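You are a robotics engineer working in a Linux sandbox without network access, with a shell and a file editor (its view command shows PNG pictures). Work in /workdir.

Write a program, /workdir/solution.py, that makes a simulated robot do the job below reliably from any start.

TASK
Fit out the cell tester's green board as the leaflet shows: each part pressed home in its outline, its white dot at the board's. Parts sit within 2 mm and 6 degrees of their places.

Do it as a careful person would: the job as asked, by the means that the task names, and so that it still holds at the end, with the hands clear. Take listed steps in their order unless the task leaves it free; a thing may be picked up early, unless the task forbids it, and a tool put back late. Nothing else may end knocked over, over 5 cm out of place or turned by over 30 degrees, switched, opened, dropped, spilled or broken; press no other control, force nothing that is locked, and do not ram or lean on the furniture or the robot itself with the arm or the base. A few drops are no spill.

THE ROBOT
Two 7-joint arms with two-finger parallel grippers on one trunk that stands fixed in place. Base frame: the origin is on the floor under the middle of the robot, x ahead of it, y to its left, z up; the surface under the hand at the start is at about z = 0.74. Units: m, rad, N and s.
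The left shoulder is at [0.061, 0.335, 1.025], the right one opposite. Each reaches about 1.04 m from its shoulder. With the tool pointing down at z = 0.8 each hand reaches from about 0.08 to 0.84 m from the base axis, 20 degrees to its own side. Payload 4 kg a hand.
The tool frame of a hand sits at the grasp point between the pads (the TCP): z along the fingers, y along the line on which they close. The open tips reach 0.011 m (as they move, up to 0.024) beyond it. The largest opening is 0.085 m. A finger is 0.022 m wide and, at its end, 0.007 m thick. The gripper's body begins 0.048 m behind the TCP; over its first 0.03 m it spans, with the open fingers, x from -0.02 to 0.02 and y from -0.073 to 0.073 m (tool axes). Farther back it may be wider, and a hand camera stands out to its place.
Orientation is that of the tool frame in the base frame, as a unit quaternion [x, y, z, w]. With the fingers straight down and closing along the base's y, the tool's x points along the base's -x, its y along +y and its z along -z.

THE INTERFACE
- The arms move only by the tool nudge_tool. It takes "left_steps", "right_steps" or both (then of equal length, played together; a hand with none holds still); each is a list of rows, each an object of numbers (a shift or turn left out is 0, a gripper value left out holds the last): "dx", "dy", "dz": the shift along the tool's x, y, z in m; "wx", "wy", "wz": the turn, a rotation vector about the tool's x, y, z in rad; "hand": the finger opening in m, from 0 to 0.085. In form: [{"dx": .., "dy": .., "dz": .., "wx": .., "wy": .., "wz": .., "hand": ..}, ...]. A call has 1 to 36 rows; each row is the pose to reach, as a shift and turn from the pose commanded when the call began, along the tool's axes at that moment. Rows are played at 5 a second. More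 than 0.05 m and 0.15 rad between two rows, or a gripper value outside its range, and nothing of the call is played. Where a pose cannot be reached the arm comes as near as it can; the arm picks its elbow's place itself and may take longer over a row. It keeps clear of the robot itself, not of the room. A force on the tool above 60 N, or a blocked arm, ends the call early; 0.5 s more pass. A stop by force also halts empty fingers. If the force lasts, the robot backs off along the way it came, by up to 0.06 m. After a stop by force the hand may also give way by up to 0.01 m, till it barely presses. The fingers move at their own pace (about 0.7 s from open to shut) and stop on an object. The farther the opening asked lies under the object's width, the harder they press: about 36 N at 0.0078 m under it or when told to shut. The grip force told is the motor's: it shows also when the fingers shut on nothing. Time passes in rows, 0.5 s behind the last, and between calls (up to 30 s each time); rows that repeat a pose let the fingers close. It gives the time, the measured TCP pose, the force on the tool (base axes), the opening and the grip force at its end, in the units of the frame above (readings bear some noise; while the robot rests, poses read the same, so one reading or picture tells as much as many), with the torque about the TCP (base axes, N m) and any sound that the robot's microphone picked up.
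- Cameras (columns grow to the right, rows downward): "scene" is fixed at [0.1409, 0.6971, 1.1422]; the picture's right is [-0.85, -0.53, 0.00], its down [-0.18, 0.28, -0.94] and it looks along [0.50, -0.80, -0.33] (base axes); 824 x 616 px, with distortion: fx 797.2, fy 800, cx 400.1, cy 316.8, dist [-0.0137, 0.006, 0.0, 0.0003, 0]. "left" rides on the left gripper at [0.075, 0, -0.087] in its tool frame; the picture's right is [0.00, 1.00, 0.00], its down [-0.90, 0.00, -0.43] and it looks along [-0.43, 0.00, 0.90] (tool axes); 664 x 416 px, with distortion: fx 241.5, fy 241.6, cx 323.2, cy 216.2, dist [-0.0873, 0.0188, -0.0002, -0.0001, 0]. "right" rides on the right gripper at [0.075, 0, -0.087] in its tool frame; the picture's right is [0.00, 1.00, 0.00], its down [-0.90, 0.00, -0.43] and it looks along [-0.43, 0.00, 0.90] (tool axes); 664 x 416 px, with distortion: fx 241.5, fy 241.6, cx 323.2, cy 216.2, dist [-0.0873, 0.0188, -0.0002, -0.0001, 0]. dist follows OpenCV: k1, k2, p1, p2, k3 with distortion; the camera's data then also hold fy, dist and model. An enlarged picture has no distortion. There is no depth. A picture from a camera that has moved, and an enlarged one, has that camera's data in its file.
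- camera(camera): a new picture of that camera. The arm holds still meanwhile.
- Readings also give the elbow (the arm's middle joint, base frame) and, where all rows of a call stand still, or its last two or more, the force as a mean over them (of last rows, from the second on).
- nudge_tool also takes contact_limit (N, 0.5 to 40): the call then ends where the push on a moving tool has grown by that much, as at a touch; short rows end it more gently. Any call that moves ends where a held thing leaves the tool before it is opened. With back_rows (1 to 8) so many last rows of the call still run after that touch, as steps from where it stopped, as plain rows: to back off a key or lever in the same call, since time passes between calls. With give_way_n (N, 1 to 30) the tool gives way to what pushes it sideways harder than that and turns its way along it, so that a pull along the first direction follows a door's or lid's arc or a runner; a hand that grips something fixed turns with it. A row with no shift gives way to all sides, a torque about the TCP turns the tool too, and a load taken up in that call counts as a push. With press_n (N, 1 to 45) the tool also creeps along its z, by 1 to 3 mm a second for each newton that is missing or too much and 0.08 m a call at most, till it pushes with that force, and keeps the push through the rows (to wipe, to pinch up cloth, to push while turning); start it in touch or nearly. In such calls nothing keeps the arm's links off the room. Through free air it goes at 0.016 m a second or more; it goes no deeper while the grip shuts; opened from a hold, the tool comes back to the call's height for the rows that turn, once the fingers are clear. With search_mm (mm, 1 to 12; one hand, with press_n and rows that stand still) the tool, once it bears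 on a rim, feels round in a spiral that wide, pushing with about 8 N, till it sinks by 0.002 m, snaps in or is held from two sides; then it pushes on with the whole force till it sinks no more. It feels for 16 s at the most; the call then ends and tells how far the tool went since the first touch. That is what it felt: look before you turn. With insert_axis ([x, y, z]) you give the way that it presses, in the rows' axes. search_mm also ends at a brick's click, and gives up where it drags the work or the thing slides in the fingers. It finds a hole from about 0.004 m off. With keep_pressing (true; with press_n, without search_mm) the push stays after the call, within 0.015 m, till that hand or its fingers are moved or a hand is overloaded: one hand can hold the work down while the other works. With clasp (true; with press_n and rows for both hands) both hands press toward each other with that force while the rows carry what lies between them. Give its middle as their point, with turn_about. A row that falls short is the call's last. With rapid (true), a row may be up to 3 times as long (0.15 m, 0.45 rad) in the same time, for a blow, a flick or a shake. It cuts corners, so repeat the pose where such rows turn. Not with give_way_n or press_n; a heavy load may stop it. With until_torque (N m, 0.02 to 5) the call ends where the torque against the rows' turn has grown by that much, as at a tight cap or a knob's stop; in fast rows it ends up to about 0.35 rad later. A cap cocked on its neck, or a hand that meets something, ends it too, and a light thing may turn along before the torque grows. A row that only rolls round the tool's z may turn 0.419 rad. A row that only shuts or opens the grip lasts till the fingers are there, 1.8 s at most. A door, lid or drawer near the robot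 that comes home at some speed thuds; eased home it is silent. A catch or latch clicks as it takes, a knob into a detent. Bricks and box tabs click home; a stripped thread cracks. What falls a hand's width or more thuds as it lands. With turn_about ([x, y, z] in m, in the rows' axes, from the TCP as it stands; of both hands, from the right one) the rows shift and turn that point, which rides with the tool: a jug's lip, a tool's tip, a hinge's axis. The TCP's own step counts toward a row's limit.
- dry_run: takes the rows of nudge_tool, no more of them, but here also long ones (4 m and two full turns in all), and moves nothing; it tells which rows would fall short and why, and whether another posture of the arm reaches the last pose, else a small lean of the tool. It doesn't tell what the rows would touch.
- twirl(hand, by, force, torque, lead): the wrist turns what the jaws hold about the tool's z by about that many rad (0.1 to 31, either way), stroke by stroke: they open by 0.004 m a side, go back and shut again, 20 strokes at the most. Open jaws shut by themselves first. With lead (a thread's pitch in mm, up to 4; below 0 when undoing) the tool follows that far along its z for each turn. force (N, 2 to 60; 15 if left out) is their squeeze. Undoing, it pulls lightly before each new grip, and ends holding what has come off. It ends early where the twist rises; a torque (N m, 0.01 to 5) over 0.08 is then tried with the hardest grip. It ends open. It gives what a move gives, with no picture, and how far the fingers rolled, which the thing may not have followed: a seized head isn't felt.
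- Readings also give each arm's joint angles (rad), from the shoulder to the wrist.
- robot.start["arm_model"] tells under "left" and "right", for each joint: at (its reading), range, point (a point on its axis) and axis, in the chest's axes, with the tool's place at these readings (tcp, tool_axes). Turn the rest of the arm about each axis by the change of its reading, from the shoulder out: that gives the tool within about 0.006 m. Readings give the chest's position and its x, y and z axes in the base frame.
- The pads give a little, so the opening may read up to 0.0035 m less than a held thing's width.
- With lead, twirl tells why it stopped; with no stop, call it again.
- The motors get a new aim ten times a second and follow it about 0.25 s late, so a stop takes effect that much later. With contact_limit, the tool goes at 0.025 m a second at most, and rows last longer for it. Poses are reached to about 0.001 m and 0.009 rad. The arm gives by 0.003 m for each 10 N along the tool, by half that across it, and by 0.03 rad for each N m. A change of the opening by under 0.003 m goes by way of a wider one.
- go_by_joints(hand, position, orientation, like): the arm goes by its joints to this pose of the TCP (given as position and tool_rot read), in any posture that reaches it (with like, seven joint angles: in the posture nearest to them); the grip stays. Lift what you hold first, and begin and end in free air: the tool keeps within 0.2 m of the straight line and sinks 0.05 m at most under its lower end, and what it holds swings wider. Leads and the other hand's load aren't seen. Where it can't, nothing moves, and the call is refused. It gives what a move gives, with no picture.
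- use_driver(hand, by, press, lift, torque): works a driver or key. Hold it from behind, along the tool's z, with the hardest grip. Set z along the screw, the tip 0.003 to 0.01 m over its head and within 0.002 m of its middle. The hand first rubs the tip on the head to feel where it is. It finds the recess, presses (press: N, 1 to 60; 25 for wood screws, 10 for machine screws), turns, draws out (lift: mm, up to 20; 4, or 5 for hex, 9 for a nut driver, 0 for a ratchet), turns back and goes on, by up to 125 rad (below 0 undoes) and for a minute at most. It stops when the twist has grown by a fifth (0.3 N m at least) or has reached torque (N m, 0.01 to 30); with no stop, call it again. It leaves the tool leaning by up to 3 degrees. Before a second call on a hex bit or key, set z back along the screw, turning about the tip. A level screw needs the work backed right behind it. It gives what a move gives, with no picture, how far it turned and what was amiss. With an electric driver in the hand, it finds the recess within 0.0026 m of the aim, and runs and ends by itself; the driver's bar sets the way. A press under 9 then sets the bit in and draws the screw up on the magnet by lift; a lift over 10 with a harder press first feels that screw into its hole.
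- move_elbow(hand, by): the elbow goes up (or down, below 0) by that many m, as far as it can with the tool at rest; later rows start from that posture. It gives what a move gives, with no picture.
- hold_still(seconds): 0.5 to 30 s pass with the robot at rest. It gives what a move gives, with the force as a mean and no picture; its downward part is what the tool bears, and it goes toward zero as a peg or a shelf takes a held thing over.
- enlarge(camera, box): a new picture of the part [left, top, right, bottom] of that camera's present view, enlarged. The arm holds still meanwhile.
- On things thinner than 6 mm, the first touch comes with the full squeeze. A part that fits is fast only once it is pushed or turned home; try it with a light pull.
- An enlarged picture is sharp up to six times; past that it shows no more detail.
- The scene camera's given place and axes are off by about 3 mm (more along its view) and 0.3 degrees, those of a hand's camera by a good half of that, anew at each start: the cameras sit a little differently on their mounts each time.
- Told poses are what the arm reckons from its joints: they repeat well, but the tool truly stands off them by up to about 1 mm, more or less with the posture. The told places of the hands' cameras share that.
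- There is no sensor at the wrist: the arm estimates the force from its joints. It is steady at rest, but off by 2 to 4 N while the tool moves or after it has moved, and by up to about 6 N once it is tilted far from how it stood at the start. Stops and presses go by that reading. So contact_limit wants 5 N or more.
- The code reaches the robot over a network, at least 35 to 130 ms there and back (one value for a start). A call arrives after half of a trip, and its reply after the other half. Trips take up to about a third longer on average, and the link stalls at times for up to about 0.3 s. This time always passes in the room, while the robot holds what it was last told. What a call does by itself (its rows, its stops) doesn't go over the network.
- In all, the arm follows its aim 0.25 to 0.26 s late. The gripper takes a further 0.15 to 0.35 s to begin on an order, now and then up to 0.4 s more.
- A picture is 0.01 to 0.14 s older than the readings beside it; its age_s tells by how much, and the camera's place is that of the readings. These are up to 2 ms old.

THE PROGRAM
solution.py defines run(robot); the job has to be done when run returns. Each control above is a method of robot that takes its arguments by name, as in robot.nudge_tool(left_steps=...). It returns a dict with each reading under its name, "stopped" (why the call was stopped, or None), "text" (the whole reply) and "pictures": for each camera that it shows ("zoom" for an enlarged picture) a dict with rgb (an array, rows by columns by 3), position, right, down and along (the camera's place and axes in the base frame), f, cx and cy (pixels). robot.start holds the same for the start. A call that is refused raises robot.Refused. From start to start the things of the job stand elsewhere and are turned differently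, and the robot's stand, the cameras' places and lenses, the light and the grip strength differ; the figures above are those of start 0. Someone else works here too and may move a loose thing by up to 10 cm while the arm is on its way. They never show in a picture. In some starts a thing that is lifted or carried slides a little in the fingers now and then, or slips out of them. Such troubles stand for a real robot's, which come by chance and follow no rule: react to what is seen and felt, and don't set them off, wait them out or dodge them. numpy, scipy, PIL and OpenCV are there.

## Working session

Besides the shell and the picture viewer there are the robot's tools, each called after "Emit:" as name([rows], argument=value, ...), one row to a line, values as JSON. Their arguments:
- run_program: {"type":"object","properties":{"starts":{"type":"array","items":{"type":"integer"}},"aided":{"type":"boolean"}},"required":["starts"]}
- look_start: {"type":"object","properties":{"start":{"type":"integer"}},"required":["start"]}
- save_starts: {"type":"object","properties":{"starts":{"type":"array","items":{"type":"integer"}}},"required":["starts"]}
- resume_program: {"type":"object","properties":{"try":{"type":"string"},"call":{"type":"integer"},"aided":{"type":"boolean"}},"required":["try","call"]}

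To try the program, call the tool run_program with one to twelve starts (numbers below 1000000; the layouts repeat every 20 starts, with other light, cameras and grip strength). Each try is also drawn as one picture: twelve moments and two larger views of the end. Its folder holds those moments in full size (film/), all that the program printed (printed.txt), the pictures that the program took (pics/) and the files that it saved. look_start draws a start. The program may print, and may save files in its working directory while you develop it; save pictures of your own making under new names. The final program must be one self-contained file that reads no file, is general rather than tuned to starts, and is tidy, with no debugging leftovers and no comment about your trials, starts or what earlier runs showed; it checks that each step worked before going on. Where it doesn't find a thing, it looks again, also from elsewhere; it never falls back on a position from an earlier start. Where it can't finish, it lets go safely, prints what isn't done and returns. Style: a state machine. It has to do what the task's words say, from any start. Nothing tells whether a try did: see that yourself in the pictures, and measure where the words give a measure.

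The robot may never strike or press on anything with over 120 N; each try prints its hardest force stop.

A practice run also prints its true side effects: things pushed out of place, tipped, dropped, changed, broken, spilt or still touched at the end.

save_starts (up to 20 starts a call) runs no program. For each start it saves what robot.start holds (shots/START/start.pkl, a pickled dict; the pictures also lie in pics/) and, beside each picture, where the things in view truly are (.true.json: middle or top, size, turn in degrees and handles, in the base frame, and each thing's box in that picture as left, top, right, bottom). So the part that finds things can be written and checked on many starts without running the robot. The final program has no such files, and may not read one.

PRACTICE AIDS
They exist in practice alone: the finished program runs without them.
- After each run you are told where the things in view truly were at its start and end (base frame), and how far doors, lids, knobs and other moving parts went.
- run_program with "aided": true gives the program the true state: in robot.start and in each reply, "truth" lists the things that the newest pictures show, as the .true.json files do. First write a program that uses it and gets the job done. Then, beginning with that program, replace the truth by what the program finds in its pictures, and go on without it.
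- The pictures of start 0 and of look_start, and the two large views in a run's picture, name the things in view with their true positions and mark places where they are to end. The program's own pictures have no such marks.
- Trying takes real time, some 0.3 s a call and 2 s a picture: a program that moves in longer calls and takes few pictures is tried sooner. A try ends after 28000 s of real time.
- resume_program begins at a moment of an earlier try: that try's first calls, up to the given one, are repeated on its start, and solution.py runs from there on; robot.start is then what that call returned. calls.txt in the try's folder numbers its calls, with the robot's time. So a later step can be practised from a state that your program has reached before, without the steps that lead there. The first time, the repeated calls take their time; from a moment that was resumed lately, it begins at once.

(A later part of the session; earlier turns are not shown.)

```bash
cd /workdir; cat src/00_head* src/10_geometry* src/20_shape* src/30_kit*
```

```text
"""Fits out the cell tester's green board."""

import collections
import functools
import itertools
import math

import cv2
import numpy as np
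from scipy import sparse
from scipy.spatial.transform import Rotation

# ---------------------------------------------------------------- geometry

MM = 0.001
DEG = math.pi / 180
EX, EY, EZ = np.eye(3)


def unit(v):
    v = np.asarray(v, float)
    return v / np.maximum(np.linalg.norm(v, axis=-1, keepdims=True), 1e-12)


def turn(vector):
    return Rotation.from_rotvec(vector).as_matrix()


def turn_vector(matrix):
    return Rotation.from_matrix(matrix).as_rotvec()


def frame(rotation=None, position=(0, 0, 0)):
    pose = np.eye(4)
    if rotation is not None:
        pose[:3, :3] = rotation
    pose[:3, 3] = position
    return pose


def inverse(pose):
    return np.linalg.inv(pose)


def apply(pose, points):
    return np.asarray(points, float) @ pose[:3, :3].T + pose[:3, 3]


def shifted(pose, by):
    return frame(pose[:3, :3], pose[:3, 3] + by)


def turned(pose, vector, about):
    rotation = turn(vector)
    return frame(rotation, about - rotation @ about) @ pose


def swing(a, b):
    """The shortest turn that takes direction a to direction b, as a rotation vector."""
    axis = np.cross(a, b)
    sine = np.linalg.norm(axis)
    if sine < 1e-9:
        return np.zeros(3) if a @ b > 0 else math.pi * unit(np.cross(a, [0.3, 0.5, 0.8]))
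    return axis / sine * math.atan2(sine, a @ b)


def gap(a, b):
    """Distance and angle between two poses."""
    return np.linalg.norm(a[:3, 3] - b[:3, 3]), np.linalg.norm(turn_vector(a[:3, :3].T @ b[:3, :3]))


class Boxes:
    """A set of oriented boxes."""

    def __init__(self, poses=(), halves=()):
        self.poses = np.reshape(poses, (-1, 4, 4)).astype(float)
        self.halves = np.reshape(halves, (-1, 3)).astype(float)

    @staticmethod
    def between(*corner_pairs):
        """Boxes along the axes, from pairs of opposite corners in mm."""
        pairs = np.array(corner_pairs, float) * MM
        return Boxes([frame(None, p.mean(0)) for p in pairs], abs(pairs[:, 1] - pairs[:, 0]) / 2)

    def __len__(self):
        return len(self.halves)

    def __add__(self, other):
        return Boxes(np.concatenate([self.poses, other.poses]), np.concatenate([self.halves, other.halves]))

    def __getitem__(self, chosen):
        return Boxes(self.poses[chosen], self.halves[chosen])

    def at(self, poses):
        """The set moved to a pose, or repeated at each of several."""
        poses = np.reshape(poses, (-1, 1, 4, 4))
        return Boxes(poses @ self.poses, np.tile(self.halves, (len(poses), 1)))

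    def grown(self, by):
        return Boxes(self.poses, np.maximum(self.halves + by, 1e-5))

    def corners(self):
        signs = np.array(list(itertools.product((-1, 1), repeat=3)))
        local = signs * self.halves[:, None]
        return local @ self.poses[:, :3, :3].transpose(0, 2, 1) + self.poses[:, None, :3, 3]

    def distances(self, points):
        """Distance of each point to each box."""
        local = (np.reshape(points, (1, -1, 3)) - self.poses[:, None, :3, 3]) @ self.poses[:, :3, :3]
        return np.linalg.norm(np.maximum(abs(local) - self.halves[:, None], 0), axis=-1).T

    def near(self, point, radius):
        return self[self.distances(point)[0] < radius] if len(self) else self

    def hide(self, points, eye):
        """Tells for each point whether a box lies between it and the eye."""
        if not len(self) or not len(points):
            return np.zeros(len(points), bool)
        axes, centres = self.poses[:, :3, :3], self.poses[:, None, :3, 3]
        start = (points[None] - centres) @ axes
        ray = (eye - centres) @ axes - start
        ray[abs(ray) < 1e-12] = 1e-12
        middle, reach = -start / ray, self.halves[:, None] / abs(ray)
        enter, leave = (middle - reach).max(2), (middle + reach).min(2)
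        return ((enter < leave) & (leave > 0) & (enter < 1)).any(0)

    def clearances(self, other, enough):
        """For each box, a lower bound of its distance to another set; below 0 where they overlap."""
        least = np.full(len(self), float(enough))
        if not len(self) or not len(other):
            return least
        near = other.distances(self.poses[:, :3, 3]) < (np.linalg.norm(self.halves, axis=1) + enough)[:, None]
        near &= (self.distances(other.poses[:, :3, 3]) < (np.linalg.norm(other.halves, axis=1) + enough)[:, None]).T
        i, j = np.nonzero(near)
        a, b = self.poses[i, :3, :3].transpose(0, 2, 1), other.poses[j, :3, :3].transpose(0, 2, 1)
        crossed = np.cross(a[:, :, None], b[:, None] + 1e-5).reshape(-1, 9, 3)
        axes = np.concatenate([a, b, unit(crossed)], 1)
        apart = abs(axes @ (other.poses[j, :3, 3] - self.poses[i, :3, 3])[..., None])
        apart -= abs(axes @ a.transpose(0, 2, 1)) @ self.halves[i][..., None]
        apart -= abs(axes @ b.transpose(0, 2, 1)) @ other.halves[j][..., None]
        np.minimum.at(least, i, apart[..., 0].max(1))
        return least

    def room(self, poses, other, enough=0.01):
        """For each of several poses, how far this set stays there from another."""
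        poses = np.reshape(poses, (-1, 4, 4))
        found = [self.at(poses[k:k + 200]).clearances(other, enough).reshape(-1, len(self)).min(1)
                 for k in range(0, len(poses), 200)]
        return np.concatenate(found) if found else np.zeros(0)

    def lowest(self, poses):
        """The height of the set's lowest corner at a pose, or at each of several."""
        return self.at(poses).corners()[..., 2].reshape(*np.shape(poses)[:-2], -1).min(-1)


# ---------------------------------------------------------------- models of things

LINE = 2


class Shape:
    """What a thing looks like: points on its edges and on its faces, and the boxes that fill it.

    It is built in mm. An edge row holds the point, its tangent, the normals of the two faces that
    meet there, the radius of the rounding, the side (for the outline of a round body), the contrast
    (+1 for a light mark, -1 for a dark one, LINE for a thin light line, 0 for an edge), and whether
    it is a fine detail, which repeats too closely to guide a rough fit.
    """

    def __init__(self, step=1.0):
        self.step = step
        self.edges = np.zeros((0, 16))
        self.skin = np.zeros((0, 7))
        self.colours = np.zeros(0, "U8")
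        self.solid = Boxes()
        self.blades = Boxes()

    def add_edge(self, points, tangent, a, b, radius=0.0, side=0, contrast=0, fine=False):
        columns = [np.broadcast_to(c, points.shape) for c in (points * MM, tangent, a, b)]
        columns.append(np.tile((radius * MM, side, contrast, fine), (len(points), 1)))
        self.edges = np.vstack([self.edges, np.hstack(columns)])

    def add_skin(self, points, normal, colour, area):
        rows = np.hstack([points * MM, np.broadcast_to(normal, points.shape), np.full((len(points), 1), area / len(points))])
        self.skin = np.vstack([self.skin, rows])
        self.colours = np.concatenate([self.colours, [colour] * len(rows)])

    def ticks(self, length, step=None):
        count = max(1, round(length / (step or self.step) + 0.0137))
        return (np.arange(count) + 0.5) / count

    def along(self, start, end):
        start, end = np.array(start, float), np.array(end, float)
        return start + self.ticks(np.linalg.norm(end - start))[:, None] * (end - start)

    def patch(self, centre, u, v):
        a, b = np.meshgrid(*[2 * self.ticks(2 * np.linalg.norm(w), 1.3 * self.step) - 1 for w in (u, v)])
        return centre + a.reshape(-1, 1) * u + b.reshape(-1, 1) * v

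    def box(self, centre, size, colour, radius=0.0, foot=True):
        """A box on its foot's middle; without foot, the edges round its foot are left out."""
        half = np.array(size, float) / 2
        centre = np.array(centre, float) + half[2] * EZ
        core = half - radius
        for k in range(3):
            t, a, b = np.roll(np.eye(3), -k, 0)
            for sa, sb in itertools.product((-1, 1), repeat=2):
                if foot or min(sa * a[2], sb * b[2]) >= 0:
                    middle = centre + (sa * a + sb * b) * core
                    self.add_edge(self.along(middle - t * core, middle + t * core), t, sa * a, sb * b, radius)
            for sign in (-1, 1):
                self.add_skin(self.patch(centre + sign * t * half, a * core, b * core), sign * t, colour,
                              4 * (a @ half) * (b @ half))
        self.solid += Boxes(frame(None, centre * MM), half * MM)
        return self

    def ring(self, radius):
        angles = 2 * math.pi * self.ticks(max(2 * math.pi * radius, 8 * self.step))
        return np.stack([np.cos(angles), np.sin(angles), 0 * angles], 1)

    def drum(self, foot, diameter, height, colour, radius=0.0):
        foot, r = np.array(foot, float), diameter / 2
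        out = self.ring(r)
        for z, sign in ((radius, -1), (height - radius, 1)):
            self.add_edge(foot + z * EZ + (r - radius) * out, np.cross(EZ, out), sign * EZ, out, radius)
            face = self.patch(np.zeros(3), r * EX, r * EY)
            face = face[np.linalg.norm(face, axis=1) < 0.9 * r]
            self.add_skin(foot + (z + sign * radius) * EZ + face, sign * EZ, colour, math.pi * r * r)
        for side in (-1, 1):
            self.add_edge(self.along(foot + radius * EZ, foot + (height - radius) * EZ), EZ, EX, EX, r, side)
        levels = self.ticks(height, 1.5 * self.step) * height
        for z in levels:
            self.add_skin(foot + z * EZ + r * out, out, colour, math.pi * diameter * height / len(levels))
        half = np.array([r * math.cos(math.pi / 12), r * math.sin(math.pi / 12), height / 2]) * MM
        for k in range(6):
            self.solid += Boxes(frame(turn(EZ * k * math.pi / 6), (foot + height / 2 * EZ) * MM), half)
        return self

    def pins(self, count, y, length=6.0):
        for x in (np.arange(count) - (count - 1) / 2) * 2.54:
            line = self.along((x, y, -length), (x, y, 0))
            for side in (-1, 1):
                self.add_edge(line, EZ, EX, EX, 0.38, side, fine=True)
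                self.add_edge(np.array([[x, y, -length]]), EX, -EZ, side * EY, fine=True)
            for normal in (EX, -EX, EY, -EY):
                self.add_skin(line[::2], normal, "gold", 0.7 * length)
        self.blades += Boxes.between(((-1.27 * count + 0.6, y - 0.7, -length), (1.27 * count - 0.6, y + 0.7, 0)))
        return self

    def unpaint(self, centre, reach):
        kept = (abs(self.skin[:, :3] / MM - centre) > reach).any(1)
        self.skin, self.colours = self.skin[kept], self.colours[kept]

    def dot(self, centre, diameter, colour="white", sign=1):
        """A round mark on a face that looks up, or down for sign -1."""
        centre, out = np.array(centre, float), self.ring(diameter / 2)
        self.add_edge(centre + diameter / 2 * out, np.cross(sign * EZ, out), sign * EZ, sign * EZ,
                      contrast=-1 if colour == "black" else 1, fine=diameter < 2)
        self.unpaint(centre, (diameter / 2 + 0.2, diameter / 2 + 0.2, 0.1))
        self.add_skin(centre + diameter / 5 * out, sign * EZ, colour, diameter ** 2)
        return self

    def panel(self, centre, u, v, contrast, colour=None, corner=0.0):
        """A rectangular mark with the half sides u and v; it looks along u x v."""
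        centre, u, v = (np.array(w, float) for w in (centre, u, v))
        normal = unit(np.cross(u, v))
        for a, b in ((u, v), (v, -u), (-u, -v), (-v, u)):
            reach = b - corner * unit(b)
            self.add_edge(self.along(centre + a - reach, centre + a + reach), unit(b), normal, normal, contrast=contrast)
        if colour:
            self.unpaint(centre, abs(u) + abs(v) + 0.2)
            self.add_skin(self.patch(centre, 0.8 * u, 0.8 * v), normal, colour, 4 * np.linalg.norm(np.cross(u, v)))
        return self

    def outline(self, eye):
        """The edge points that face an eye: their rows, places, and the directions across them."""
        points, tangents, a, b = (self.edges[:, k:k + 3] for k in (0, 3, 6, 9))
        radius, side, contrast = self.edges[:, 12:15].T
        ray = unit(eye - points)
        faces_a, faces_b = (a * ray).sum(1), (b * ray).sum(1)
        across = unit(np.cross(tangents, ray))
        rim = (faces_a > 0) != (faces_b > 0)
        across *= np.where(side != 0, side, np.where(rim, np.sign((across * (a + b)).sum(1)), 1))[:, None]
        rim |= side != 0
        points = points + radius[:, None] * np.where(rim[:, None], across, unit(a + b))
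        seen = rim | (np.minimum(faces_a, faces_b) > np.where(contrast != 0, 0.2, 0.08))
        seen &= abs((tangents * ray).sum(1)) < 0.97
        rows = np.flatnonzero(seen)
        lift = 0.1 * MM + 0.5 * np.minimum(radius[rows], MM)[:, None]
        outward = np.where(rim[:, None], across, unit(a + b))[rows]
        rows = rows[~self.solid.hide(points[rows] + lift * outward + 0.3 * MM * ray[rows], eye)]
        return rows, points[rows], across[rows], rim[rows]

    def surface(self, eye):
        """The face points that an eye sees, with their colours and the areas that they show it, in mm2."""
        points, normals = self.skin[:, :3], self.skin[:, 3:6]
        facing = (normals * unit(eye - points)).sum(1)
        rows = np.flatnonzero(facing > 0.05)
        rows = rows[~self.solid.hide(points[rows] + 0.15 * MM * normals[rows], eye)]
        return points[rows], self.colours[rows], facing[rows] * self.skin[rows, 6]


class Kind:
    """A kind of part. Its origin is the middle of the face that seats, its pins point along -z.

    grips lists, for each way of pinching it, the closing axis (0 for x, 1 for y, None for any way
    across a round body), the width, and the face that the pads touch (half length, foot, top).
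    """

    def __init__(self, name, colour, shape, grips, rows, symmetry=1, flat=None):
        self.name, self.colour, self.shape, self.grips = name, colour, shape, grips
        self.rows = rows
        self.symmetry = symmetry
        self.rests = [(EZ, 0.0)] if len(rows) != 1 or name == "buzzer" else [(EY, 4.0), (-EY, 4.0)]
        if name in ("relay", "knob", "buzzer"):
            self.rests += [(side, 4.0) for side in (EX, -EX, EY, -EY)]
        self.boxes = shape.solid + shape.blades
        self.corners = self.boxes.corners().reshape(-1, 3)
        self.middle = (self.corners.min(0) + self.corners.max(0)) / 2
        self.radius = np.linalg.norm(self.corners - self.middle, axis=1).max()
        self.top = self.corners[:, 2].max()
        self.flat = np.array([0, 0, self.top]) if flat is None else np.array(flat) * MM

    def angle(self, a, b):
        """The angle between two poses, less what the part's symmetry hides."""
        between = a[:3, :3].T @ b[:3, :3]
        across = between[0, 0] + between[1, 1]
        across = {0: 1 + between[2, 2], 1: across, 2: abs(across)}[self.symmetry]
        return math.acos(np.clip((across + between[2, 2] - 1) / 2, -1, 1))

    def likeness(self, pose):
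        """In how many turns about its own axis the part looks the same from above; 0 stands for all."""
        return {"buzzer": 0, "relay": 1 if pose[2, 2] > 0.6 else 2}.get(self.name, self.symmetry)

    def twin(self, pose, like, symmetry=None):
        """Of the poses that look the same as this one, the nearest to another."""
        count = self.symmetry if symmetry is None else symmetry
        between = pose[:3, :3].T @ like[:3, :3]
        angle = math.atan2(between[1, 0] - between[0, 1], between[0, 0] + between[1, 1])
        if count:
            angle = round(angle * count / (2 * math.pi)) * 2 * math.pi / count
        return pose @ frame(turn(angle * EZ))


def pin_rows(count, spacing=None):
    return [(count, 0.0)] if spacing is None else [(count, -spacing / 2), (count, spacing / 2)]


def module(name, colour, size, rows, dot, fittings, flat):
    shape, foot, top = Shape().box((0, 0, 2.45), (*size, 1.6), colour), 2.45, 4.05
    for count, y in rows:
        shape.box((0, y, 0), (count * 2.54, 2.5, foot), "black").pins(count, y)
        for x in (np.arange(count) - (count - 1) / 2) * 2.54:
            shape.dot((x, y, top), 1.8)
    shape.dot((*dot, top), 3.6)
    for x, fitting, tint, radius in fittings:
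        shape.box((x, 0, top), fitting, tint, radius, foot=False)
    grips = [(0, size[0], size[1] / 2, foot, top), (1, size[1], size[0] / 2, foot, top)]
    return Kind(name, colour, shape, grips, rows, flat=flat)


def make_kinds():
    card = Shape().box((0, 0, 2.6), (26, 1.6, 19.4), "red", 0.2).box((0, 0, 0), (20.3, 2.5, 2.6), "black").pins(8, 0)
    for side in (-1, 1):
        card.box((-5 * side, 1.4 * side, 9.5), (7, 1.2, 7), "black", 0.3).box((7 * side, 1.4 * side, 12), (5, 1.2, 6), "brown", 0.3)
    relay = Shape().box((0, 0, 0), (19, 15.55, 15.55), "orange", 0.8).pins(5, -5).pins(5, 5).dot((-6.85, 5, 15.55), 3.5)
    plug = Shape().box((0, 0, 0), (20, 13, 14), "green", 0.9).pins(6, 0).dot((-7.3, 4.1, 14), 3.5)
    for x in (-5, 0, 5):
        plug.panel((x, -6.5, 5.95), 1.67 * EX, 2.03 * EZ, -1, "black").dot((x, -0.95, 14), 3.7, "metal")
    fuse = Shape().box((0, 0, 0), (19, 4.5, 10.2), "yellow", 0.5).box((0, 0, 10), (19, 6, 3), "yellow", 0.5).pins(6, 0)
    buzzer = Shape(0.7).drum((0, 0, 0), 14, 9.3, "black").drum((0, 0, 9.3), 12.8, 0.7, "black")
    buzzer.dot((0, 0, 10), 2.45, "metal").pins(3, 0)
    knob = Shape().drum((0, 0, 0), 19.7, 15, "grey").dot((0, 0, 16), 18, "grey").dot((0, 0, 0), 6.6, "black", -1)
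    knob.solid += Boxes.between(((-6, -6, 15), (6, 6, 15.9)))
    kinds = [
        module("processor", "blue", (52, 27), pin_rows(18, 22.86), (-23.1, 8.1),
               [(8, (18.4, 16, 3), "metal", 0.3), (-23, (6.2, 9, 3.2), "metal", 1.2), (-10, (5, 5, 0.8), "black", 0.2)],
               (3, 0, 7.05)),
        module("radio", "purple", (30, 20), pin_rows(8, 15.24), (-12, 4.5),
               [(10, (3.6, 9.4, 1.9), "metal", 0.9), (1, (5.8, 5.8, 1), "black", 0.2)], (0, 0, 5.5)),
        module("display", "black", (42, 30), pin_rows(7, 25.4), (-18.1, 9.55),
               [(3, (33.7, 21.1, 2.05), "black", 0.3)], (0, 0, 6.1)),
        Kind("card", "red", card, [(0, 26, 0.8, 2.6, 22), (1, 4, 9, 9.5, 18)], pin_rows(8), 2),
        Kind("relay", "orange", relay, [(0, 19, 7, 0.8, 14.7), (1, 15.5, 8.7, 0.8, 14.7)], pin_rows(5, 10)),
        Kind("plug", "green", plug, [(0, 20, 5.6, 0.9, 13.1), (1, 13, 9.1, 0.9, 13.1)], pin_rows(6)),
        Kind("fuse", "yellow", fuse, [(0, 19, 2, 0.5, 12.5), (1, 6, 9, 10.3, 12.7)], pin_rows(6), 2),
        Kind("buzzer", "black", buzzer, [(None, 14, 0.5, 0, 9.3)], pin_rows(3), 2),
        Kind("knob", "grey", knob, [(None, 20, 0.8, 0, 15)], [], 0),
    ]
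    return {kind.name: kind for kind in kinds}


KINDS = make_kinds()

# The leaflet's places in the order of its steps, in mm from the middle of the green board.
# The board's x runs along its title; its white dots lie towards -x and +y, like those of the parts.
LEAFLET = [
    ("processor", -62, -6),
    ("radio", 0, -6), ("display", 66, -6),
    ("card", -90, 46), ("card", -52, 46), ("card", -14, 46), ("card", 24, 46),
    ("relay", 60, 44), ("relay", 94, 44),
    ("plug", -88, -54), ("plug", -48, -54),
    ("knob", 84, -54), ("buzzer", 40, -54), ("fuse", -4, -54),
]
OUTLINES = {"processor": (52, 27), "radio": (30, 20), "display": (42, 30), "card": (26, 7), "relay": (19, 15.5),
            "plug": (20, 13), "knob": (20, 20), "buzzer": (14, 14), "fuse": (19, 7)}
SOCKET_HEIGHT = 8.0
SHAFT_TOP = 16.4
BOARD_HEIGHT = 21.6 * MM
TRAY_HEIGHT = 6 * MM
TRAY_SPOTS = [(-66, 58), (8, 58), (72, 58), (-66, 0), (8, 0), (-40, -52), (48, -52)]
TRAY_KINDS = [["processor", "relay", "card", "card", "plug", "fuse", "buzzer"],
              ["display", "radio", "relay", "card", "card", "plug", "knob"]]


def add_sockets(shape, kind, x, y, colour):
    for count, offset in kind.rows:
        shape.box((x, y + offset, 0), (count * 2.54 + 3, 5.3, SOCKET_HEIGHT), colour)
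        shape.panel((x, y + offset, SOCKET_HEIGHT), (count * 1.27 + 0.5) * EX, 1.7 * EY, 0)


def make_board():
    board = Shape(1.5).panel((0, 0, 0), 109.8 * EX, 74.9 * EY, 0)
    for name, x, y in LEAFLET:
        width, depth = OUTLINES[name]
        board.panel((x, y, 0), (width / 2 + 1.82) * EX, (depth / 2 + 1.82) * EY, LINE, corner=1.5)
        if KINDS[name].symmetry == 1:
            board.dot((x - width / 2 - 2.05, y + depth / 2 + 5.05, 0), 4.45)
        add_sockets(board, KINDS[name], x, y, "black")
        if name == "knob":
            board.box((x, y, 0), (11.8, 11.8, 7), "metal").drum((x, y, 7), 5.9, SHAFT_TOP - 7.8, "metal")
    board.solid += Boxes.between(((-110, -75, -1.6), (110, 75, -0.05)), ((-118, -83, -21.6), (118, 83, -9.6)))
    return board


def make_tray(names):
    tray = Shape(2.0).box((0, 0, -6), (220, 190, 6), "grey", 0.5)
    for name, (x, y) in zip(names, TRAY_SPOTS):
        add_sockets(tray, KINDS[name], x, y, "pink")
        if name == "knob":
            tray.drum((x, y, 0), 5.5, 7, "pink")
    return tray


BOARD = make_board()
TRAYS = [make_tray(names) for names in TRAY_KINDS]
```

```bash
cd /workdir; cat src/40_view* src/45_search* src/47_spot*
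```

```text
# ---------------------------------------------------------------- pictures and pose fitting

# Hue and its tolerance in degrees, and the least saturation, once the colour cast is taken out.
PAINTS = {"red": (3, 7, 0.42), "orange": (21, 7.5, 0.5), "yellow": (47, 9, 0.62), "green": (108, 28, 0.27),
          "board": (135, 30, 0.22), "blue": (218, 16, 0.28), "purple": (266, 18, 0.2), "pink": (351, 8, 0.25)}


def ramp(values, middle, half_width):
    return np.clip(0.5 + (values - middle) / (2 * half_width), 0, 1)


def colour_gain(views):
    """The gain for each colour channel that makes the greys of these pictures neutral."""
    colours = np.concatenate([cv2.blur(view.rgb, (4, 4))[::4, ::4].reshape(-1, 3) for view in views]).astype(float)
    colours = colours[(colours.min(1) > 40) & (colours.max(1) < 245)]
    casts, cast = np.log(colours / colours[:, 1:2]), np.array([0.04, 0, -0.04])
    for radius in (0.18, 0.12, 0.08, 0.06):
        grey = np.linalg.norm(casts - cast, axis=1) < radius
        cast = np.median(casts[grey], 0) if grey.any() else cast
    return np.exp(-cast)


class View:
    """A picture without distortion, where it was taken from, and the boxes that may hide things in it."""

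    def __init__(self, picture, pose=None, cover=None, gain=1.0):
        u, _, v = np.linalg.svd(np.stack([picture["right"], picture["down"], picture["along"]], 1))
        self.pose = frame(u @ v, picture["position"]) if pose is None else pose
        self.f, self.centre = picture["f"], np.array([picture["cx"], picture["cy"]])
        self.rgb = np.asarray(picture["rgb"], np.uint8)
        self.cover = Boxes() if cover is None else cover
        self.gain = gain
        self._slopes, self._tints = {}, {}

    @property
    def eye(self):
        return self.pose[:3, 3]

    def project(self, points):
        local = apply(inverse(self.pose), points)
        depth = np.maximum(local[..., 2], 1e-4)
        return self.centre + self.f * local[..., :2] / depth[..., None], depth

    def rays(self, pixels):
        flat = (np.asarray(pixels, float) - self.centre) / self.f
        return np.concatenate([flat, np.ones_like(flat[..., :1])], -1) @ self.pose[:3, :3].T

    def on_level(self, pixels, z):
        rays = self.rays(pixels)
        return self.eye + rays * (z - self.eye[2]) / np.minimum(rays[..., 2:], -1e-3)

    def inside(self, pixels, margin=3):
        return ((pixels > margin) & (pixels < np.array(self.rgb.shape[1::-1]) - 1 - margin)).all(-1)

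    def slopes(self, blur):
        """Colour slopes along columns and rows, and the brightness that they are measured against."""
        if blur not in self._slopes:
            smooth = cv2.GaussianBlur(self.rgb.astype(np.float32), (0, 0), blur)
            scale = math.hypot(blur, 1.0) / 8
            self._slopes[blur] = (cv2.Sobel(smooth, -1, 1, 0, scale=scale), cv2.Sobel(smooth, -1, 0, 1, scale=scale),
                                  cv2.GaussianBlur(smooth.max(2), (0, 0), 2 + blur) + 25)
        return self._slopes[blur]

    def likeness(self, colour):
        """For each pixel, how much it looks like a colour (0 to 1)."""
        if colour not in self._tints:
            smooth = cv2.GaussianBlur(self.rgb.astype(np.float32), (0, 0), 0.8)
            if colour == "orange":
                smooth[..., 0] *= 1 + 0.15 * ramp(smooth[..., 0], 246, 5)
            hue, saturation, value = cv2.split(cv2.cvtColor(smooth * np.float32(self.gain), cv2.COLOR_RGB2HSV))
            if colour in PAINTS:
                middle, tolerance, least = PAINTS[colour]
                found = ramp(-abs((hue - middle + 180) % 360 - 180), -tolerance, 3)
                found = found * ramp(saturation, least, 0.07) * ramp(value, 22, 8)
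            elif colour == "black":
                found = ramp(-value / np.percentile(value[::4, ::4], 70), -0.52, 0.15) * ramp(-saturation * value, -30, 10)
            elif colour == "white":
                found = ramp(value / np.percentile(value[::4, ::4], 50), 0.75, 0.2) * ramp(-saturation, -0.33, 0.1)
            elif colour in ("grey", "metal"):
                found = ramp(-saturation, -0.36, 0.1)
            else:
                found = ramp(-abs(hue - 40), -22, 6) * ramp(saturation * value, 14, 6)
            self._tints[colour] = found.astype(np.float32)
        return self._tints[colour]


def sample(image, pixels):
    grid = np.asarray(pixels, np.float32)
    flat = grid.ndim == 2
    found = cv2.remap(image, grid[:, None] if flat else grid, None, cv2.INTER_LINEAR, borderMode=cv2.BORDER_REPLICATE)
    return found[:, 0] if flat else found


def match_edges(shape, pose, view, reach, others=None):
    """Looks across each visible edge of the model for an edge in the picture.

    Gives the model's rows, their places, the directions in which the picture measures them,
    how far off the found edges lie in those directions, and how clear they are (0 to 1).
    """
    rows, points, across, _ = shape.outline(apply(inverse(pose), view.eye))
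    points, across = apply(pose, points), across @ pose[:3, :3].T
    pixels, depth = view.project(points)
    kept = view.inside(pixels) & ((shape.edges[rows, 15] == 0) | (reach < 1.1 * MM))
    kept[kept] = ~(view.cover if others is None else view.cover + others).hide(points[kept], view.eye)
    rows, points, across, pixels, depth = (a[kept] for a in (rows, points, across, pixels, depth))
    if not len(rows):
        return rows, points, points, depth, depth
    tangent = unit(view.project(points + 1e-4 * shape.edges[rows, 3:6] @ pose[:3, :3].T)[0] - pixels)
    normal = tangent[:, ::-1] * (1, -1)
    normal *= np.sign(((view.project(points + 1e-4 * across)[0] - pixels) * normal).sum(1))[:, None]

    size = depth / view.f
    span = max(2.5, reach / np.median(size))
    steps = np.linspace(-span, span, 2 * min(12, math.ceil(span / 0.7)) + 1)
    by_column, by_row, level = view.slopes(1.0 if span < 10 else 2.0)
    grid = pixels[:, None] + steps[:, None] * normal[:, None]
    du, dv = sample(by_column, grid), sample(by_row, grid)
    slope = du * normal[:, None, :1] + dv * normal[:, None, 1:]
    aslant = np.linalg.norm(du * tangent[:, None, :1] + dv * tangent[:, None, 1:], axis=2)
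    contrast = shape.edges[rows, 14:15]
    height = np.where(contrast != 0, np.maximum(-contrast * slope.sum(2), 0) / math.sqrt(3), np.linalg.norm(slope, axis=2))
    line = contrast[:, 0] == LINE
    height[line] = np.maximum(-np.gradient(slope[line].sum(2), steps, axis=1), 0)
    strength = np.maximum(height - aslant, 0) / sample(level, grid)
    clarity = strength ** 2 / (strength ** 2 + 0.035 ** 2)
    peak = np.zeros(height.shape, bool)
    peak[:, 1:-1] = (height[:, 1:-1] > height[:, :-2]) & (height[:, 1:-1] >= height[:, 2:])
    merit = peak * clarity * np.exp(-(steps / span) ** 2)
    n, k = np.arange(len(rows)), np.clip(merit.argmax(1), 1, len(steps) - 2)
    before, top, after = height[n, k - 1], height[n, k], height[n, k + 1]
    fine = np.clip(0.5 * (after - before) / np.maximum(2 * top - before - after, 1e-6), -0.5, 0.5)
    offset = (steps[k] + fine * (steps[1] - steps[0])) * size
    flat = (pixels - view.centre) / view.f
    direction = np.column_stack([normal, -(normal * flat).sum(1)]) @ view.pose[:3, :3].T
    return rows, points, direction, offset, (peak * clarity)[n, k]


def stiffness(shift, tilt, axes=None):
    """How firmly a prior holds a pose, from its spreads along and about the given axes."""
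    axes = np.eye(3) if axes is None else axes
    matrix = np.zeros((6, 6))
    for k, spread in ((0, shift), (3, tilt)):
        matrix[k:k + 3, k:k + 3] = axes @ np.diag(1 / (np.ones(3) * spread) ** 2) @ axes.T
    return matrix


EDGE_SPREAD = 0.25 * MM
FREE = stiffness(0.01, 0.3)


def fit(shape, pose, views, reaches=(2.5, 1.5, 1.0, 0.6, 0.4), hold=FREE, prior=None, others=None, about=None):
    """Moves a model till its edges lie on those of the pictures; hold ties it to the prior pose."""
    prior = pose if prior is None else prior
    pivot = np.zeros(3) if about is None else apply(inverse(pose), about)
    for reach in reaches:
        found = [match_edges(shape, pose, view, reach * MM, others) for view in views]
        _, points, direction, offset, clarity = (np.concatenate(column) for column in zip(*found))
        centre = apply(pose, pivot)
        jacobian = np.hstack([direction, np.cross(points - centre, direction)])
        pull = np.concatenate([apply(prior, pivot) - centre, turn_vector(prior[:3, :3] @ pose[:3, :3].T)])
        step = np.zeros(6)
        for scale in (0.6, 0.4, 0.25, 0.2):
            weight = clarity / (1 + ((offset - jacobian @ step) / (scale * reach * MM)) ** 2) / EDGE_SPREAD ** 2
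            step = np.linalg.solve(jacobian.T @ (weight[:, None] * jacobian) + hold,
                                   jacobian.T @ (weight * offset) + hold @ pull)
        pose = shifted(turned(pose, step[3:], centre), step[:3])
    return pose


def crowding(places, size):
    """For each point of a plane, how many share its square of this size."""
    _, square, counts = np.unique(np.round(places / size) @ (1, 1j), return_inverse=True, return_counts=True)
    return counts[square]


def agreement(shape, pose, view, others=None):
    """For each visible edge point, its row, the length of edge that it stands for in mm, and how well
    an edge of the picture lies on it (0 to 1)."""
    rows, points, _, offset, clarity = match_edges(shape, pose, view, 0.5 * MM, others)
    size = view.project(pose[:3, 3])[1] / view.f
    lengths = shape.step / crowding(view.project(points)[0] * size, shape.step * MM)
    return rows, lengths, clarity * np.exp(-0.5 * (offset / math.hypot(0.2 * MM, 0.7 * size)) ** 2)


# ---------------------------------------------------------------- recognising parts

EDGE_WORTH = 1.6
EDGE_PAR = 0.4

Sighting = collections.namedtuple("Sighting", "pose evidence edges colour")


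def axes_along(z, x=(0.37, 0.48, 0.8)):
    """Axes with the given z, and with x as near to the given one as can be."""
    z = unit(z)
    y = unit(np.cross(z, x))
    return np.stack([np.cross(y, z), y, z], 1)


def judge(kind, pose, view, others=None):
    """How well a pose explains a picture: the sum of its evidence, and its share of edges and of colour."""
    rows, lengths, marks = agreement(kind.shape, pose, view, others)
    points, colours, areas = kind.shape.surface(apply(inverse(pose), view.eye))
    points = apply(pose, points)
    pixels = view.project(points)[0]
    seen = view.inside(pixels) & ~(view.cover if others is None else view.cover + others).hide(points, view.eye)
    if not len(rows) or not seen.any():
        return -math.inf, 0.0, 0.0
    likeness = np.zeros(len(points))
    for colour in set(colours[seen]):
        chosen = seen & (colours == colour)
        likeness[chosen] = sample(view.likeness(colour), pixels[chosen])
    weights = areas * seen * np.where(colours == "white", 2, colours != "brown")
    par = np.where(np.isin(colours, ["grey", "metal", "gold"]), 0.85, 0.5)
    evidence = weights @ (likeness - par) + EDGE_WORTH * lengths @ (marks - EDGE_PAR)
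    return evidence, lengths @ marks / lengths.sum(), weights @ likeness / max(weights.sum(), 1e-6)


class Gallery:
    """How a kind of part looks from all sides, as coarse templates of colours and edges."""

    REACH, PLAY, SLANTS, DISTANCE = 16, 6, 6, 0.2

    def __init__(self, kind, sides=200, rolls=48):
        self.kind = kind
        self.cell = kind.radius / (self.REACH - 2.5)
        self.colours = sorted({kind.colour, "black", "white"} & set(kind.shape.colours))
        width = 2 * self.REACH + 1
        heights = 1 - (np.arange(sides) + 0.5) * 2 / sides
        bearings = np.arange(sides) * math.pi * (3 - math.sqrt(5))
        eyes = np.stack([np.cos(bearings), np.sin(bearings), 0 * heights], 1) * np.sqrt(1 - heights ** 2)[:, None] + heights[:, None] * EZ
        if kind.symmetry == 0:
            eyes = [turn(EY * angle) @ EZ for angle in np.linspace(0.03, math.pi - 0.03, 19)]
        spins = np.exp(2j * math.pi * np.arange(rolls) / rolls)[:, None]
        blocks, rotations = [], []
        for eye in eyes:
            camera = frame(axes_along(-eye), kind.middle + self.DISTANCE * eye)
            _, edge, across, _ = kind.shape.outline(camera[:3, 3])
            skin, colours, areas = kind.shape.surface(camera[:3, 3])
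            kept = np.isin(colours, self.colours)
            local = apply(inverse(camera), np.vstack([edge, skin[kept]]))
            flat = (local[:, 0] + 1j * local[:, 1]) * self.DISTANCE / local[:, 2] / self.cell * spins
            slant = np.angle(across @ camera[:3, :2] @ (1, 1j) * spins) / math.pi * self.SLANTS
            layer = self.SLANTS + np.searchsorted(self.colours, colours[kept])
            layer = np.hstack([np.round(slant) % self.SLANTS, np.broadcast_to(layer, (rolls, len(layer)))])
            cells = (layer * width + np.round(flat.imag) + self.REACH) * width + np.round(flat.real) + self.REACH
            lengths = np.minimum(kind.shape.step, self.cell / MM / crowding(local[:len(edge), :2], self.cell))
            weights = np.concatenate([EDGE_WORTH * lengths, (areas * np.where(colours == "white", 2, 1))[kept]]).astype(np.float32)
            blocks.append(sparse.csr_matrix(
                (np.tile(weights, rolls), (np.repeat(np.arange(rolls), len(weights)), cells.ravel().astype(int))),
                shape=(rolls, (self.SLANTS + len(self.colours)) * width ** 2)))
            rotations.append(turn(np.angle(spins) * EZ) @ camera[:3, :3].T)
        self.templates, self.rotations = sparse.vstack(blocks, "csr"), np.concatenate(rotations)

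    def layers(self, view, patch):
        """The evidence for edges and colours on a grid that faces the camera."""
        fine = 3
        steps = (np.arange(fine * (2 * (self.REACH + self.PLAY) + 1)) - fine * (self.REACH + self.PLAY) - 1) * self.cell / fine
        points = apply(patch, np.stack([*np.meshgrid(steps, steps), np.zeros((len(steps),) * 2)], 2))
        pixels = view.project(points)[0]
        picture = cv2.GaussianBlur(sample(view.rgb, pixels).astype(np.float32), (0, 0), 0.8)
        du, dv = (cv2.Sobel(picture, -1, *order, scale=0.16) for order in ((1, 0), (0, 1)))
        level = cv2.GaussianBlur(picture.max(2), (0, 0), 3) + 25
        layers = []
        for angle in np.arange(self.SLANTS) * math.pi / self.SLANTS:
            c, s = math.cos(angle), math.sin(angle)
            strength = np.maximum(np.linalg.norm(c * du + s * dv, axis=2) - np.linalg.norm(c * dv - s * du, axis=2), 0) / level
            layers.append(cv2.GaussianBlur(cv2.dilate(strength ** 2 / (strength ** 2 + 0.05 ** 2), np.ones((2, 2))), (0, 0), 1.5) - 0.3)
        for colour in self.colours:
            layers.append(cv2.blur(sample(view.likeness(colour), pixels), (fine, fine)) - {"grey": 0.85, "white": 0.35}.get(colour, 0.5))
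        points, pixels = points[1::fine, 1::fine], pixels[1::fine, 1::fine]
        seen = view.inside(pixels) & ~view.cover.hide(points.reshape(-1, 3), view.eye).reshape(pixels.shape[:2])
        return np.stack(layers)[:, 1::fine, 1::fine] * seen

    def guesses(self, view, point, count):
        """The best distinct poses with their middles near a point: some that rest on a face, and some free ones."""
        patch = frame(axes_along(point - view.eye), point)
        play = 2 * self.PLAY + 1
        windows = np.lib.stride_tricks.sliding_window_view(self.layers(view, patch), (play, play), (1, 2))
        scores = self.templates @ windows.reshape(-1, play ** 2).astype(np.float32)
        rotations = patch[:3, :3] @ self.rotations
        resting = abs(rotations[:, 2]).max(1) > math.cos(0.22)
        found = []
        for level, limit in ((True, count), (False, 2 * count)):
            for row in np.argsort(-np.where(resting == level, scores.max(1), -np.inf))[:40 * count]:
                v, u = np.array(divmod(scores[row].argmax(), play)) - self.PLAY
                rotation = levelled(rotations[row]) if level else rotations[row]
                pose = frame(rotation, apply(patch, (u * self.cell, v * self.cell, 0)) - rotation @ self.kind.middle)
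                if len(found) < limit and all(self.kind.angle(pose, other) > 0.3 for other in found):
                    found.append(pose)
        return found


gallery = functools.lru_cache(None)(Gallery)


def levelled(rotation):
    """The nearest orientation that has one of its axes upright."""
    k = abs(rotation[2]).argmax()
    return turn(swing(rotation[:, k] * np.sign(rotation[2, k]), EZ)) @ rotation


def refine(kind, pose, view, reaches, tilt=0.15, others=None):
    """Fits a pose that is known only roughly, but for its distance from the camera."""
    middle = apply(pose, kind.middle)
    sight = axes_along(middle - view.eye)
    hold = stiffness((0.01, 0.01, 0.02 * tilt), (tilt, tilt, 0.2), sight)
    return fit(kind.shape, pose, [view], reaches, hold, others=others, about=middle)


def variants(kind, pose, view):
    """Poses that may be mistaken for this one: turned over, or tilted a little to the camera."""
    body = kind.shape.solid.poses[0, :3, 3]
    middle = apply(pose, body)
    *across, sight = axes_along(middle - view.eye, pose[:3, 0]).T
    facing = -sight * np.sign(-sight @ pose[:3, 2])
    spins = [*(math.pi * pose[:3, :3].T), *(sign * 0.14 * axis for axis in across for sign in (-1, 1)),
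             2 * swing(pose[:3, 2], facing), turn_vector(levelled(pose[:3, :3]) @ pose[:3, :3].T)]
    if kind.name == "relay":
        spins += [math.pi / 2 * pose[:3, 2], -math.pi / 2 * pose[:3, 2]]
    return [turned(pose, spin, middle) for spin in spins]


def recognise(kind, view, point, others=None):
    """Poses in which a loose part near a point may lie, the best first, each with its judgement."""
    def ranked(poses, *stages):
        found = []
        for pose in poses:
            for reaches, tilt in stages:
                pose = refine(kind, pose, view, reaches, tilt, others)
            evidence, edges, colour = judge(kind, pose, view, others)
            unusual = int(pose[2, 2] < -0.5) + int(abs(pose[2, :3]).max() < math.cos(0.1))
            found.append(Sighting(pose, evidence - 0.3 * kind.radius / MM * unusual, edges, colour))
        return sorted(found, key=lambda sighting: -sighting.evidence)

    rough = ((max(1.8, 0.1 * kind.radius / MM), 1.4), 0.02), ((1.2, 0.8), 0.15)
    near, fine = ((1.0, 0.8), 0.02), ((0.8, 0.5, 0.4), 0.15)
    found = ranked([sighting.pose for sighting in ranked(gallery(kind).guesses(view, point, 5), *rough)[:4]], fine)
    for _ in range(3):
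        best = found[0]
        if best.edges < 0.3:
            break
        poses = variants(kind, best.pose, view)
        found += ranked(poses, near, fine) + ranked(poses if best.edges < 0.7 else [], *rough, fine)
        found.sort(key=lambda sighting: -sighting.evidence)
        if found[0].evidence < best.evidence + 0.05 * abs(best.evidence):
            break
    return found


def standing_card(view, holder, others):
    """Poses in which a card may stand in a holder, each with its judgement."""
    kind, found = KINDS["card"], []
    hold = stiffness((0.003, 0.003, 0.0007), (0.06, 0.01, 0.03), holder[:3, :3])
    for x, y, tilt in itertools.product((-3, 0, 3), (-1.5, 1.5), (-0.06, 0, 0.06)):
        start = holder @ frame(turn(tilt * EX), (x * MM, y * MM, 0))
        pose = fit(kind.shape, start, [view], (2.5, 1.5, 1, 0.6, 0.4), hold, holder, others)
        found.append(Sighting(pose, *judge(kind, pose, view, others)))
    return found


# ---------------------------------------------------------------- spotting things from above

WORKSPACE = (0.2, 1.15), (-0.8, 0.8)
MOSAIC_CELL = 2 * MM


def disc_mean(image, radius):
    span = np.arange(-math.ceil(radius), math.ceil(radius) + 1)
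    disc = (np.hypot(*np.meshgrid(span, span)) <= radius).astype(np.float32)
    return cv2.filter2D(image, -1, disc / disc.sum())


class Chart:
    """A picture redrawn as seen from straight above, in mm on a level."""

    HALF = 330

    def __init__(self, view, z):
        self.view, self.z = view, z
        self.corner = view.eye[:2] - self.HALF * MM
        span = np.arange(2 * self.HALF)
        self.points = self.place(np.stack(np.meshgrid(span, span), 2))
        self.pixels = view.project(self.points)[0]
        hidden = view.cover.grown(3 * MM).hide(self.points[::6, ::6].reshape(-1, 3), view.eye)
        hidden = cv2.resize(hidden.reshape(self.HALF // 3, -1).astype(np.uint8), self.points.shape[:2]) > 0
        self.seen = view.inside(self.pixels, 1) & ~hidden

    def place(self, cells):
        flat = self.corner + np.asarray(cells) * MM
        return np.concatenate([flat, np.full_like(flat[..., :1], self.z)], -1)

    def paint(self, colour):
        return sample(self.view.likeness(colour), self.pixels) * self.seen

    def picture(self):
        return cv2.GaussianBlur(sample(self.view.rgb, self.pixels) * np.float32(self.view.gain), (0, 0), 0.8)

    def darkness(self):
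        """How much darker than its surroundings each colourless place is."""
        value = self.picture.max(2)
        around = cv2.morphologyEx(cv2.erode(value, np.ones((3, 3))), cv2.MORPH_CLOSE, np.ones((51, 51))) + 1
        chroma = (value - self.picture.min(2)) / (value + 25)
        return ramp(-value / around, -0.66, 0.14) * ramp(-chroma, -0.25, 0.08) * self.seen

    def rings(self, radius):
        """For each place, how much of a circle round it is an edge."""
        du, dv = (cv2.Sobel(np.log(self.picture + 15), -1, *order, scale=0.16) for order in ((1, 0), (0, 1)))
        total = np.zeros(self.seen.shape, np.float32)
        for angle in np.arange(12) * math.pi / 12:
            c, s = math.cos(angle), math.sin(angle)
            strength = np.maximum(np.linalg.norm(c * du + s * dv, axis=2) - np.linalg.norm(c * dv - s * du, axis=2), 0)
            clarity = cv2.dilate(strength ** 2 / (strength ** 2 + 0.04 ** 2), np.ones((3, 3))) * self.seen
            for sign in (-1, 1):
                total += np.roll(clarity, (round(sign * radius * s), round(sign * radius * c)), (0, 1)) / 24
        return total

    def spots(self, kind, least=0.25):
        """Places where a part of this kind may lie, each with its promise."""
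        found = self.darkness if kind.colour == "black" else self.paint(kind.colour)
        radius = kind.radius / MM
        core, near, far = (disc_mean(found, factor * radius) for factor in (0.7, 1.25, 1.7))
        promise = core - 1.3 * (1.7 ** 2 * far - 1.25 ** 2 * near) / (1.7 ** 2 - 1.25 ** 2)
        promise = cv2.GaussianBlur(promise, (0, 0), 0.2 * radius)
        if kind.name == "knob":
            colourless = disc_mean(found * (1 - self.darkness), 8)
            promise = np.maximum(promise * colourless, cv2.GaussianBlur(self.rings(10), (0, 0), 0.7) * colourless - 0.2)
        whole = disc_mean(self.seen.astype(np.float32), radius) > 0.7
        peaks = (promise == cv2.dilate(promise, np.ones((2 * int(radius) + 1,) * 2))) & (promise > least) & whole
        return [(promise[v, u], self.place((u, v))) for v, u in zip(*np.nonzero(peaks))]


def mosaic(views, colour, z):
    """How much each place on a level of the workspace looks like a colour, and whether it was seen."""
    x, y = (np.arange(low, high, MOSAIC_CELL) for low, high in WORKSPACE)
    points = np.stack([*np.meshgrid(x, y), np.full((len(y), len(x)), z)], 2)
    total, count = np.zeros((2, len(y), len(x)), np.float32)
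    for view in views:
        pixels = view.project(points)[0]
        seen = view.inside(pixels)
        total += sample(view.likeness(colour), pixels) * seen
        count += seen
    return total / np.maximum(count, 1), count > 0


def placements(image, z, patches, yaws, count=1, apart=0.15):
    """The poses on a level at which a pattern of weighted rectangles (x, y, width, depth in mm) fits a mosaic best."""
    signs = np.array([(-1, -1), (1, -1), (1, 1), (-1, 1)]) / 2
    outlines = [(rectangle[:2] + signs * rectangle[2:]) * MM / MOSAIC_CELL for rectangle, _ in patches]
    half = math.ceil(np.linalg.norm(outlines, axis=2).max())
    best, best_yaw = np.full(image.shape, -np.inf), np.zeros(image.shape)
    for yaw in yaws:
        pattern = np.zeros((2 * half + 1,) * 2, np.float32)
        for outline, (_, weight) in zip(outlines, patches):
            cv2.fillConvexPoly(pattern, np.round(outline @ turn(yaw * EZ)[:2, :2].T + half).astype(np.int32), weight)
        score = cv2.filter2D(image, -1, pattern / pattern[pattern > 0].sum(), borderType=cv2.BORDER_CONSTANT)
        best_yaw[score > best] = yaw
        best = np.maximum(best, score)
    found = []
    for _ in range(count):
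        v, u = np.unravel_index(best.argmax(), best.shape)
        place = WORKSPACE[0][0] + u * MOSAIC_CELL, WORKSPACE[1][0] + v * MOSAIC_CELL, z
        found.append((best[v, u], frame(turn(best_yaw[v, u] * EZ), place)))
        cv2.circle(best, (int(u), int(v)), round(apart / MOSAIC_CELL), -1e9, -1)
    return found


def edge_share(shape, pose, views, others=None):
    """The share of a model's visible edges that the pictures show."""
    _, lengths, marks = (np.concatenate(column) for column in zip(*(agreement(shape, pose, view, others) for view in views)))
    return lengths @ marks / max(lengths.sum(), 10)


def rough_board(views, z):
    green, _ = mosaic(views, "board", z)
    score, pose = placements(green, z, [((0, 0, 250, 180), -1), ((0, 0, 220, 150), 1)], np.arange(-180, 0, 5) * DEG)[0]
    return pose if score > 0.3 else None


def find_trays(views, level):
    """The trays that the pictures show, each as its model and pose."""
    pink, _ = mosaic(views, "pink", level + TRAY_HEIGHT + 5 * MM)
    holders = [((x, y, 26, 12), 1) for x, y in TRAY_SPOTS]
    trays = []
    for score, pose in placements(pink, level + TRAY_HEIGHT, holders, np.arange(0, 360, 4) * DEG, 2):
        hold = stiffness((0.01, 0.01, 0.0005), (0.002, 0.002, 0.1))
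        near = sorted(views, key=lambda view: np.linalg.norm(view.project(pose[:3, 3])[0] - np.array(view.rgb.shape[1::-1]) / 2))[:3]
        starts = [shifted(pose, step) for step in 3 * MM * np.array([EX, -EX, EY, -EY])]
        fits = [(tray, fit(tray, start, near, (6, 4, 2.5, 1.5, 1), hold)) for tray in TRAYS for start in starts]
        share, k = max((edge_share(tray, fitted, near), k) for k, (tray, fitted) in enumerate(fits))
        if share > 0.25:
            trays.append(fits[k])
    return trays


def find_leaflet(views, board, level):
    """The room that the leaflet's stand takes up: a slanted slab on the paper's lower edge behind the board."""
    grey, seen = mosaic(views, "grey", level + 3 * MM)
    behind = np.arange(*WORKSPACE[0], MOSAIC_CELL) > board[0, 3] + 0.09
    margin = [((-8, 0, 12, 420), -1), ((6, 0, 12, 420), 1)]
    score, foot = placements(((grey - 0.5) * seen * behind).astype(np.float32), level, margin, np.arange(-40, 41, 2) * DEG)[0]
    if score < 0.25:
        foot = frame(None, (board[0, 3] + 0.15, board[1, 3], level))
    return Boxes.between(((-3, -225, -30), (120, 225, 305))).at(foot @ frame(turn(EY * 23 * DEG)))
```

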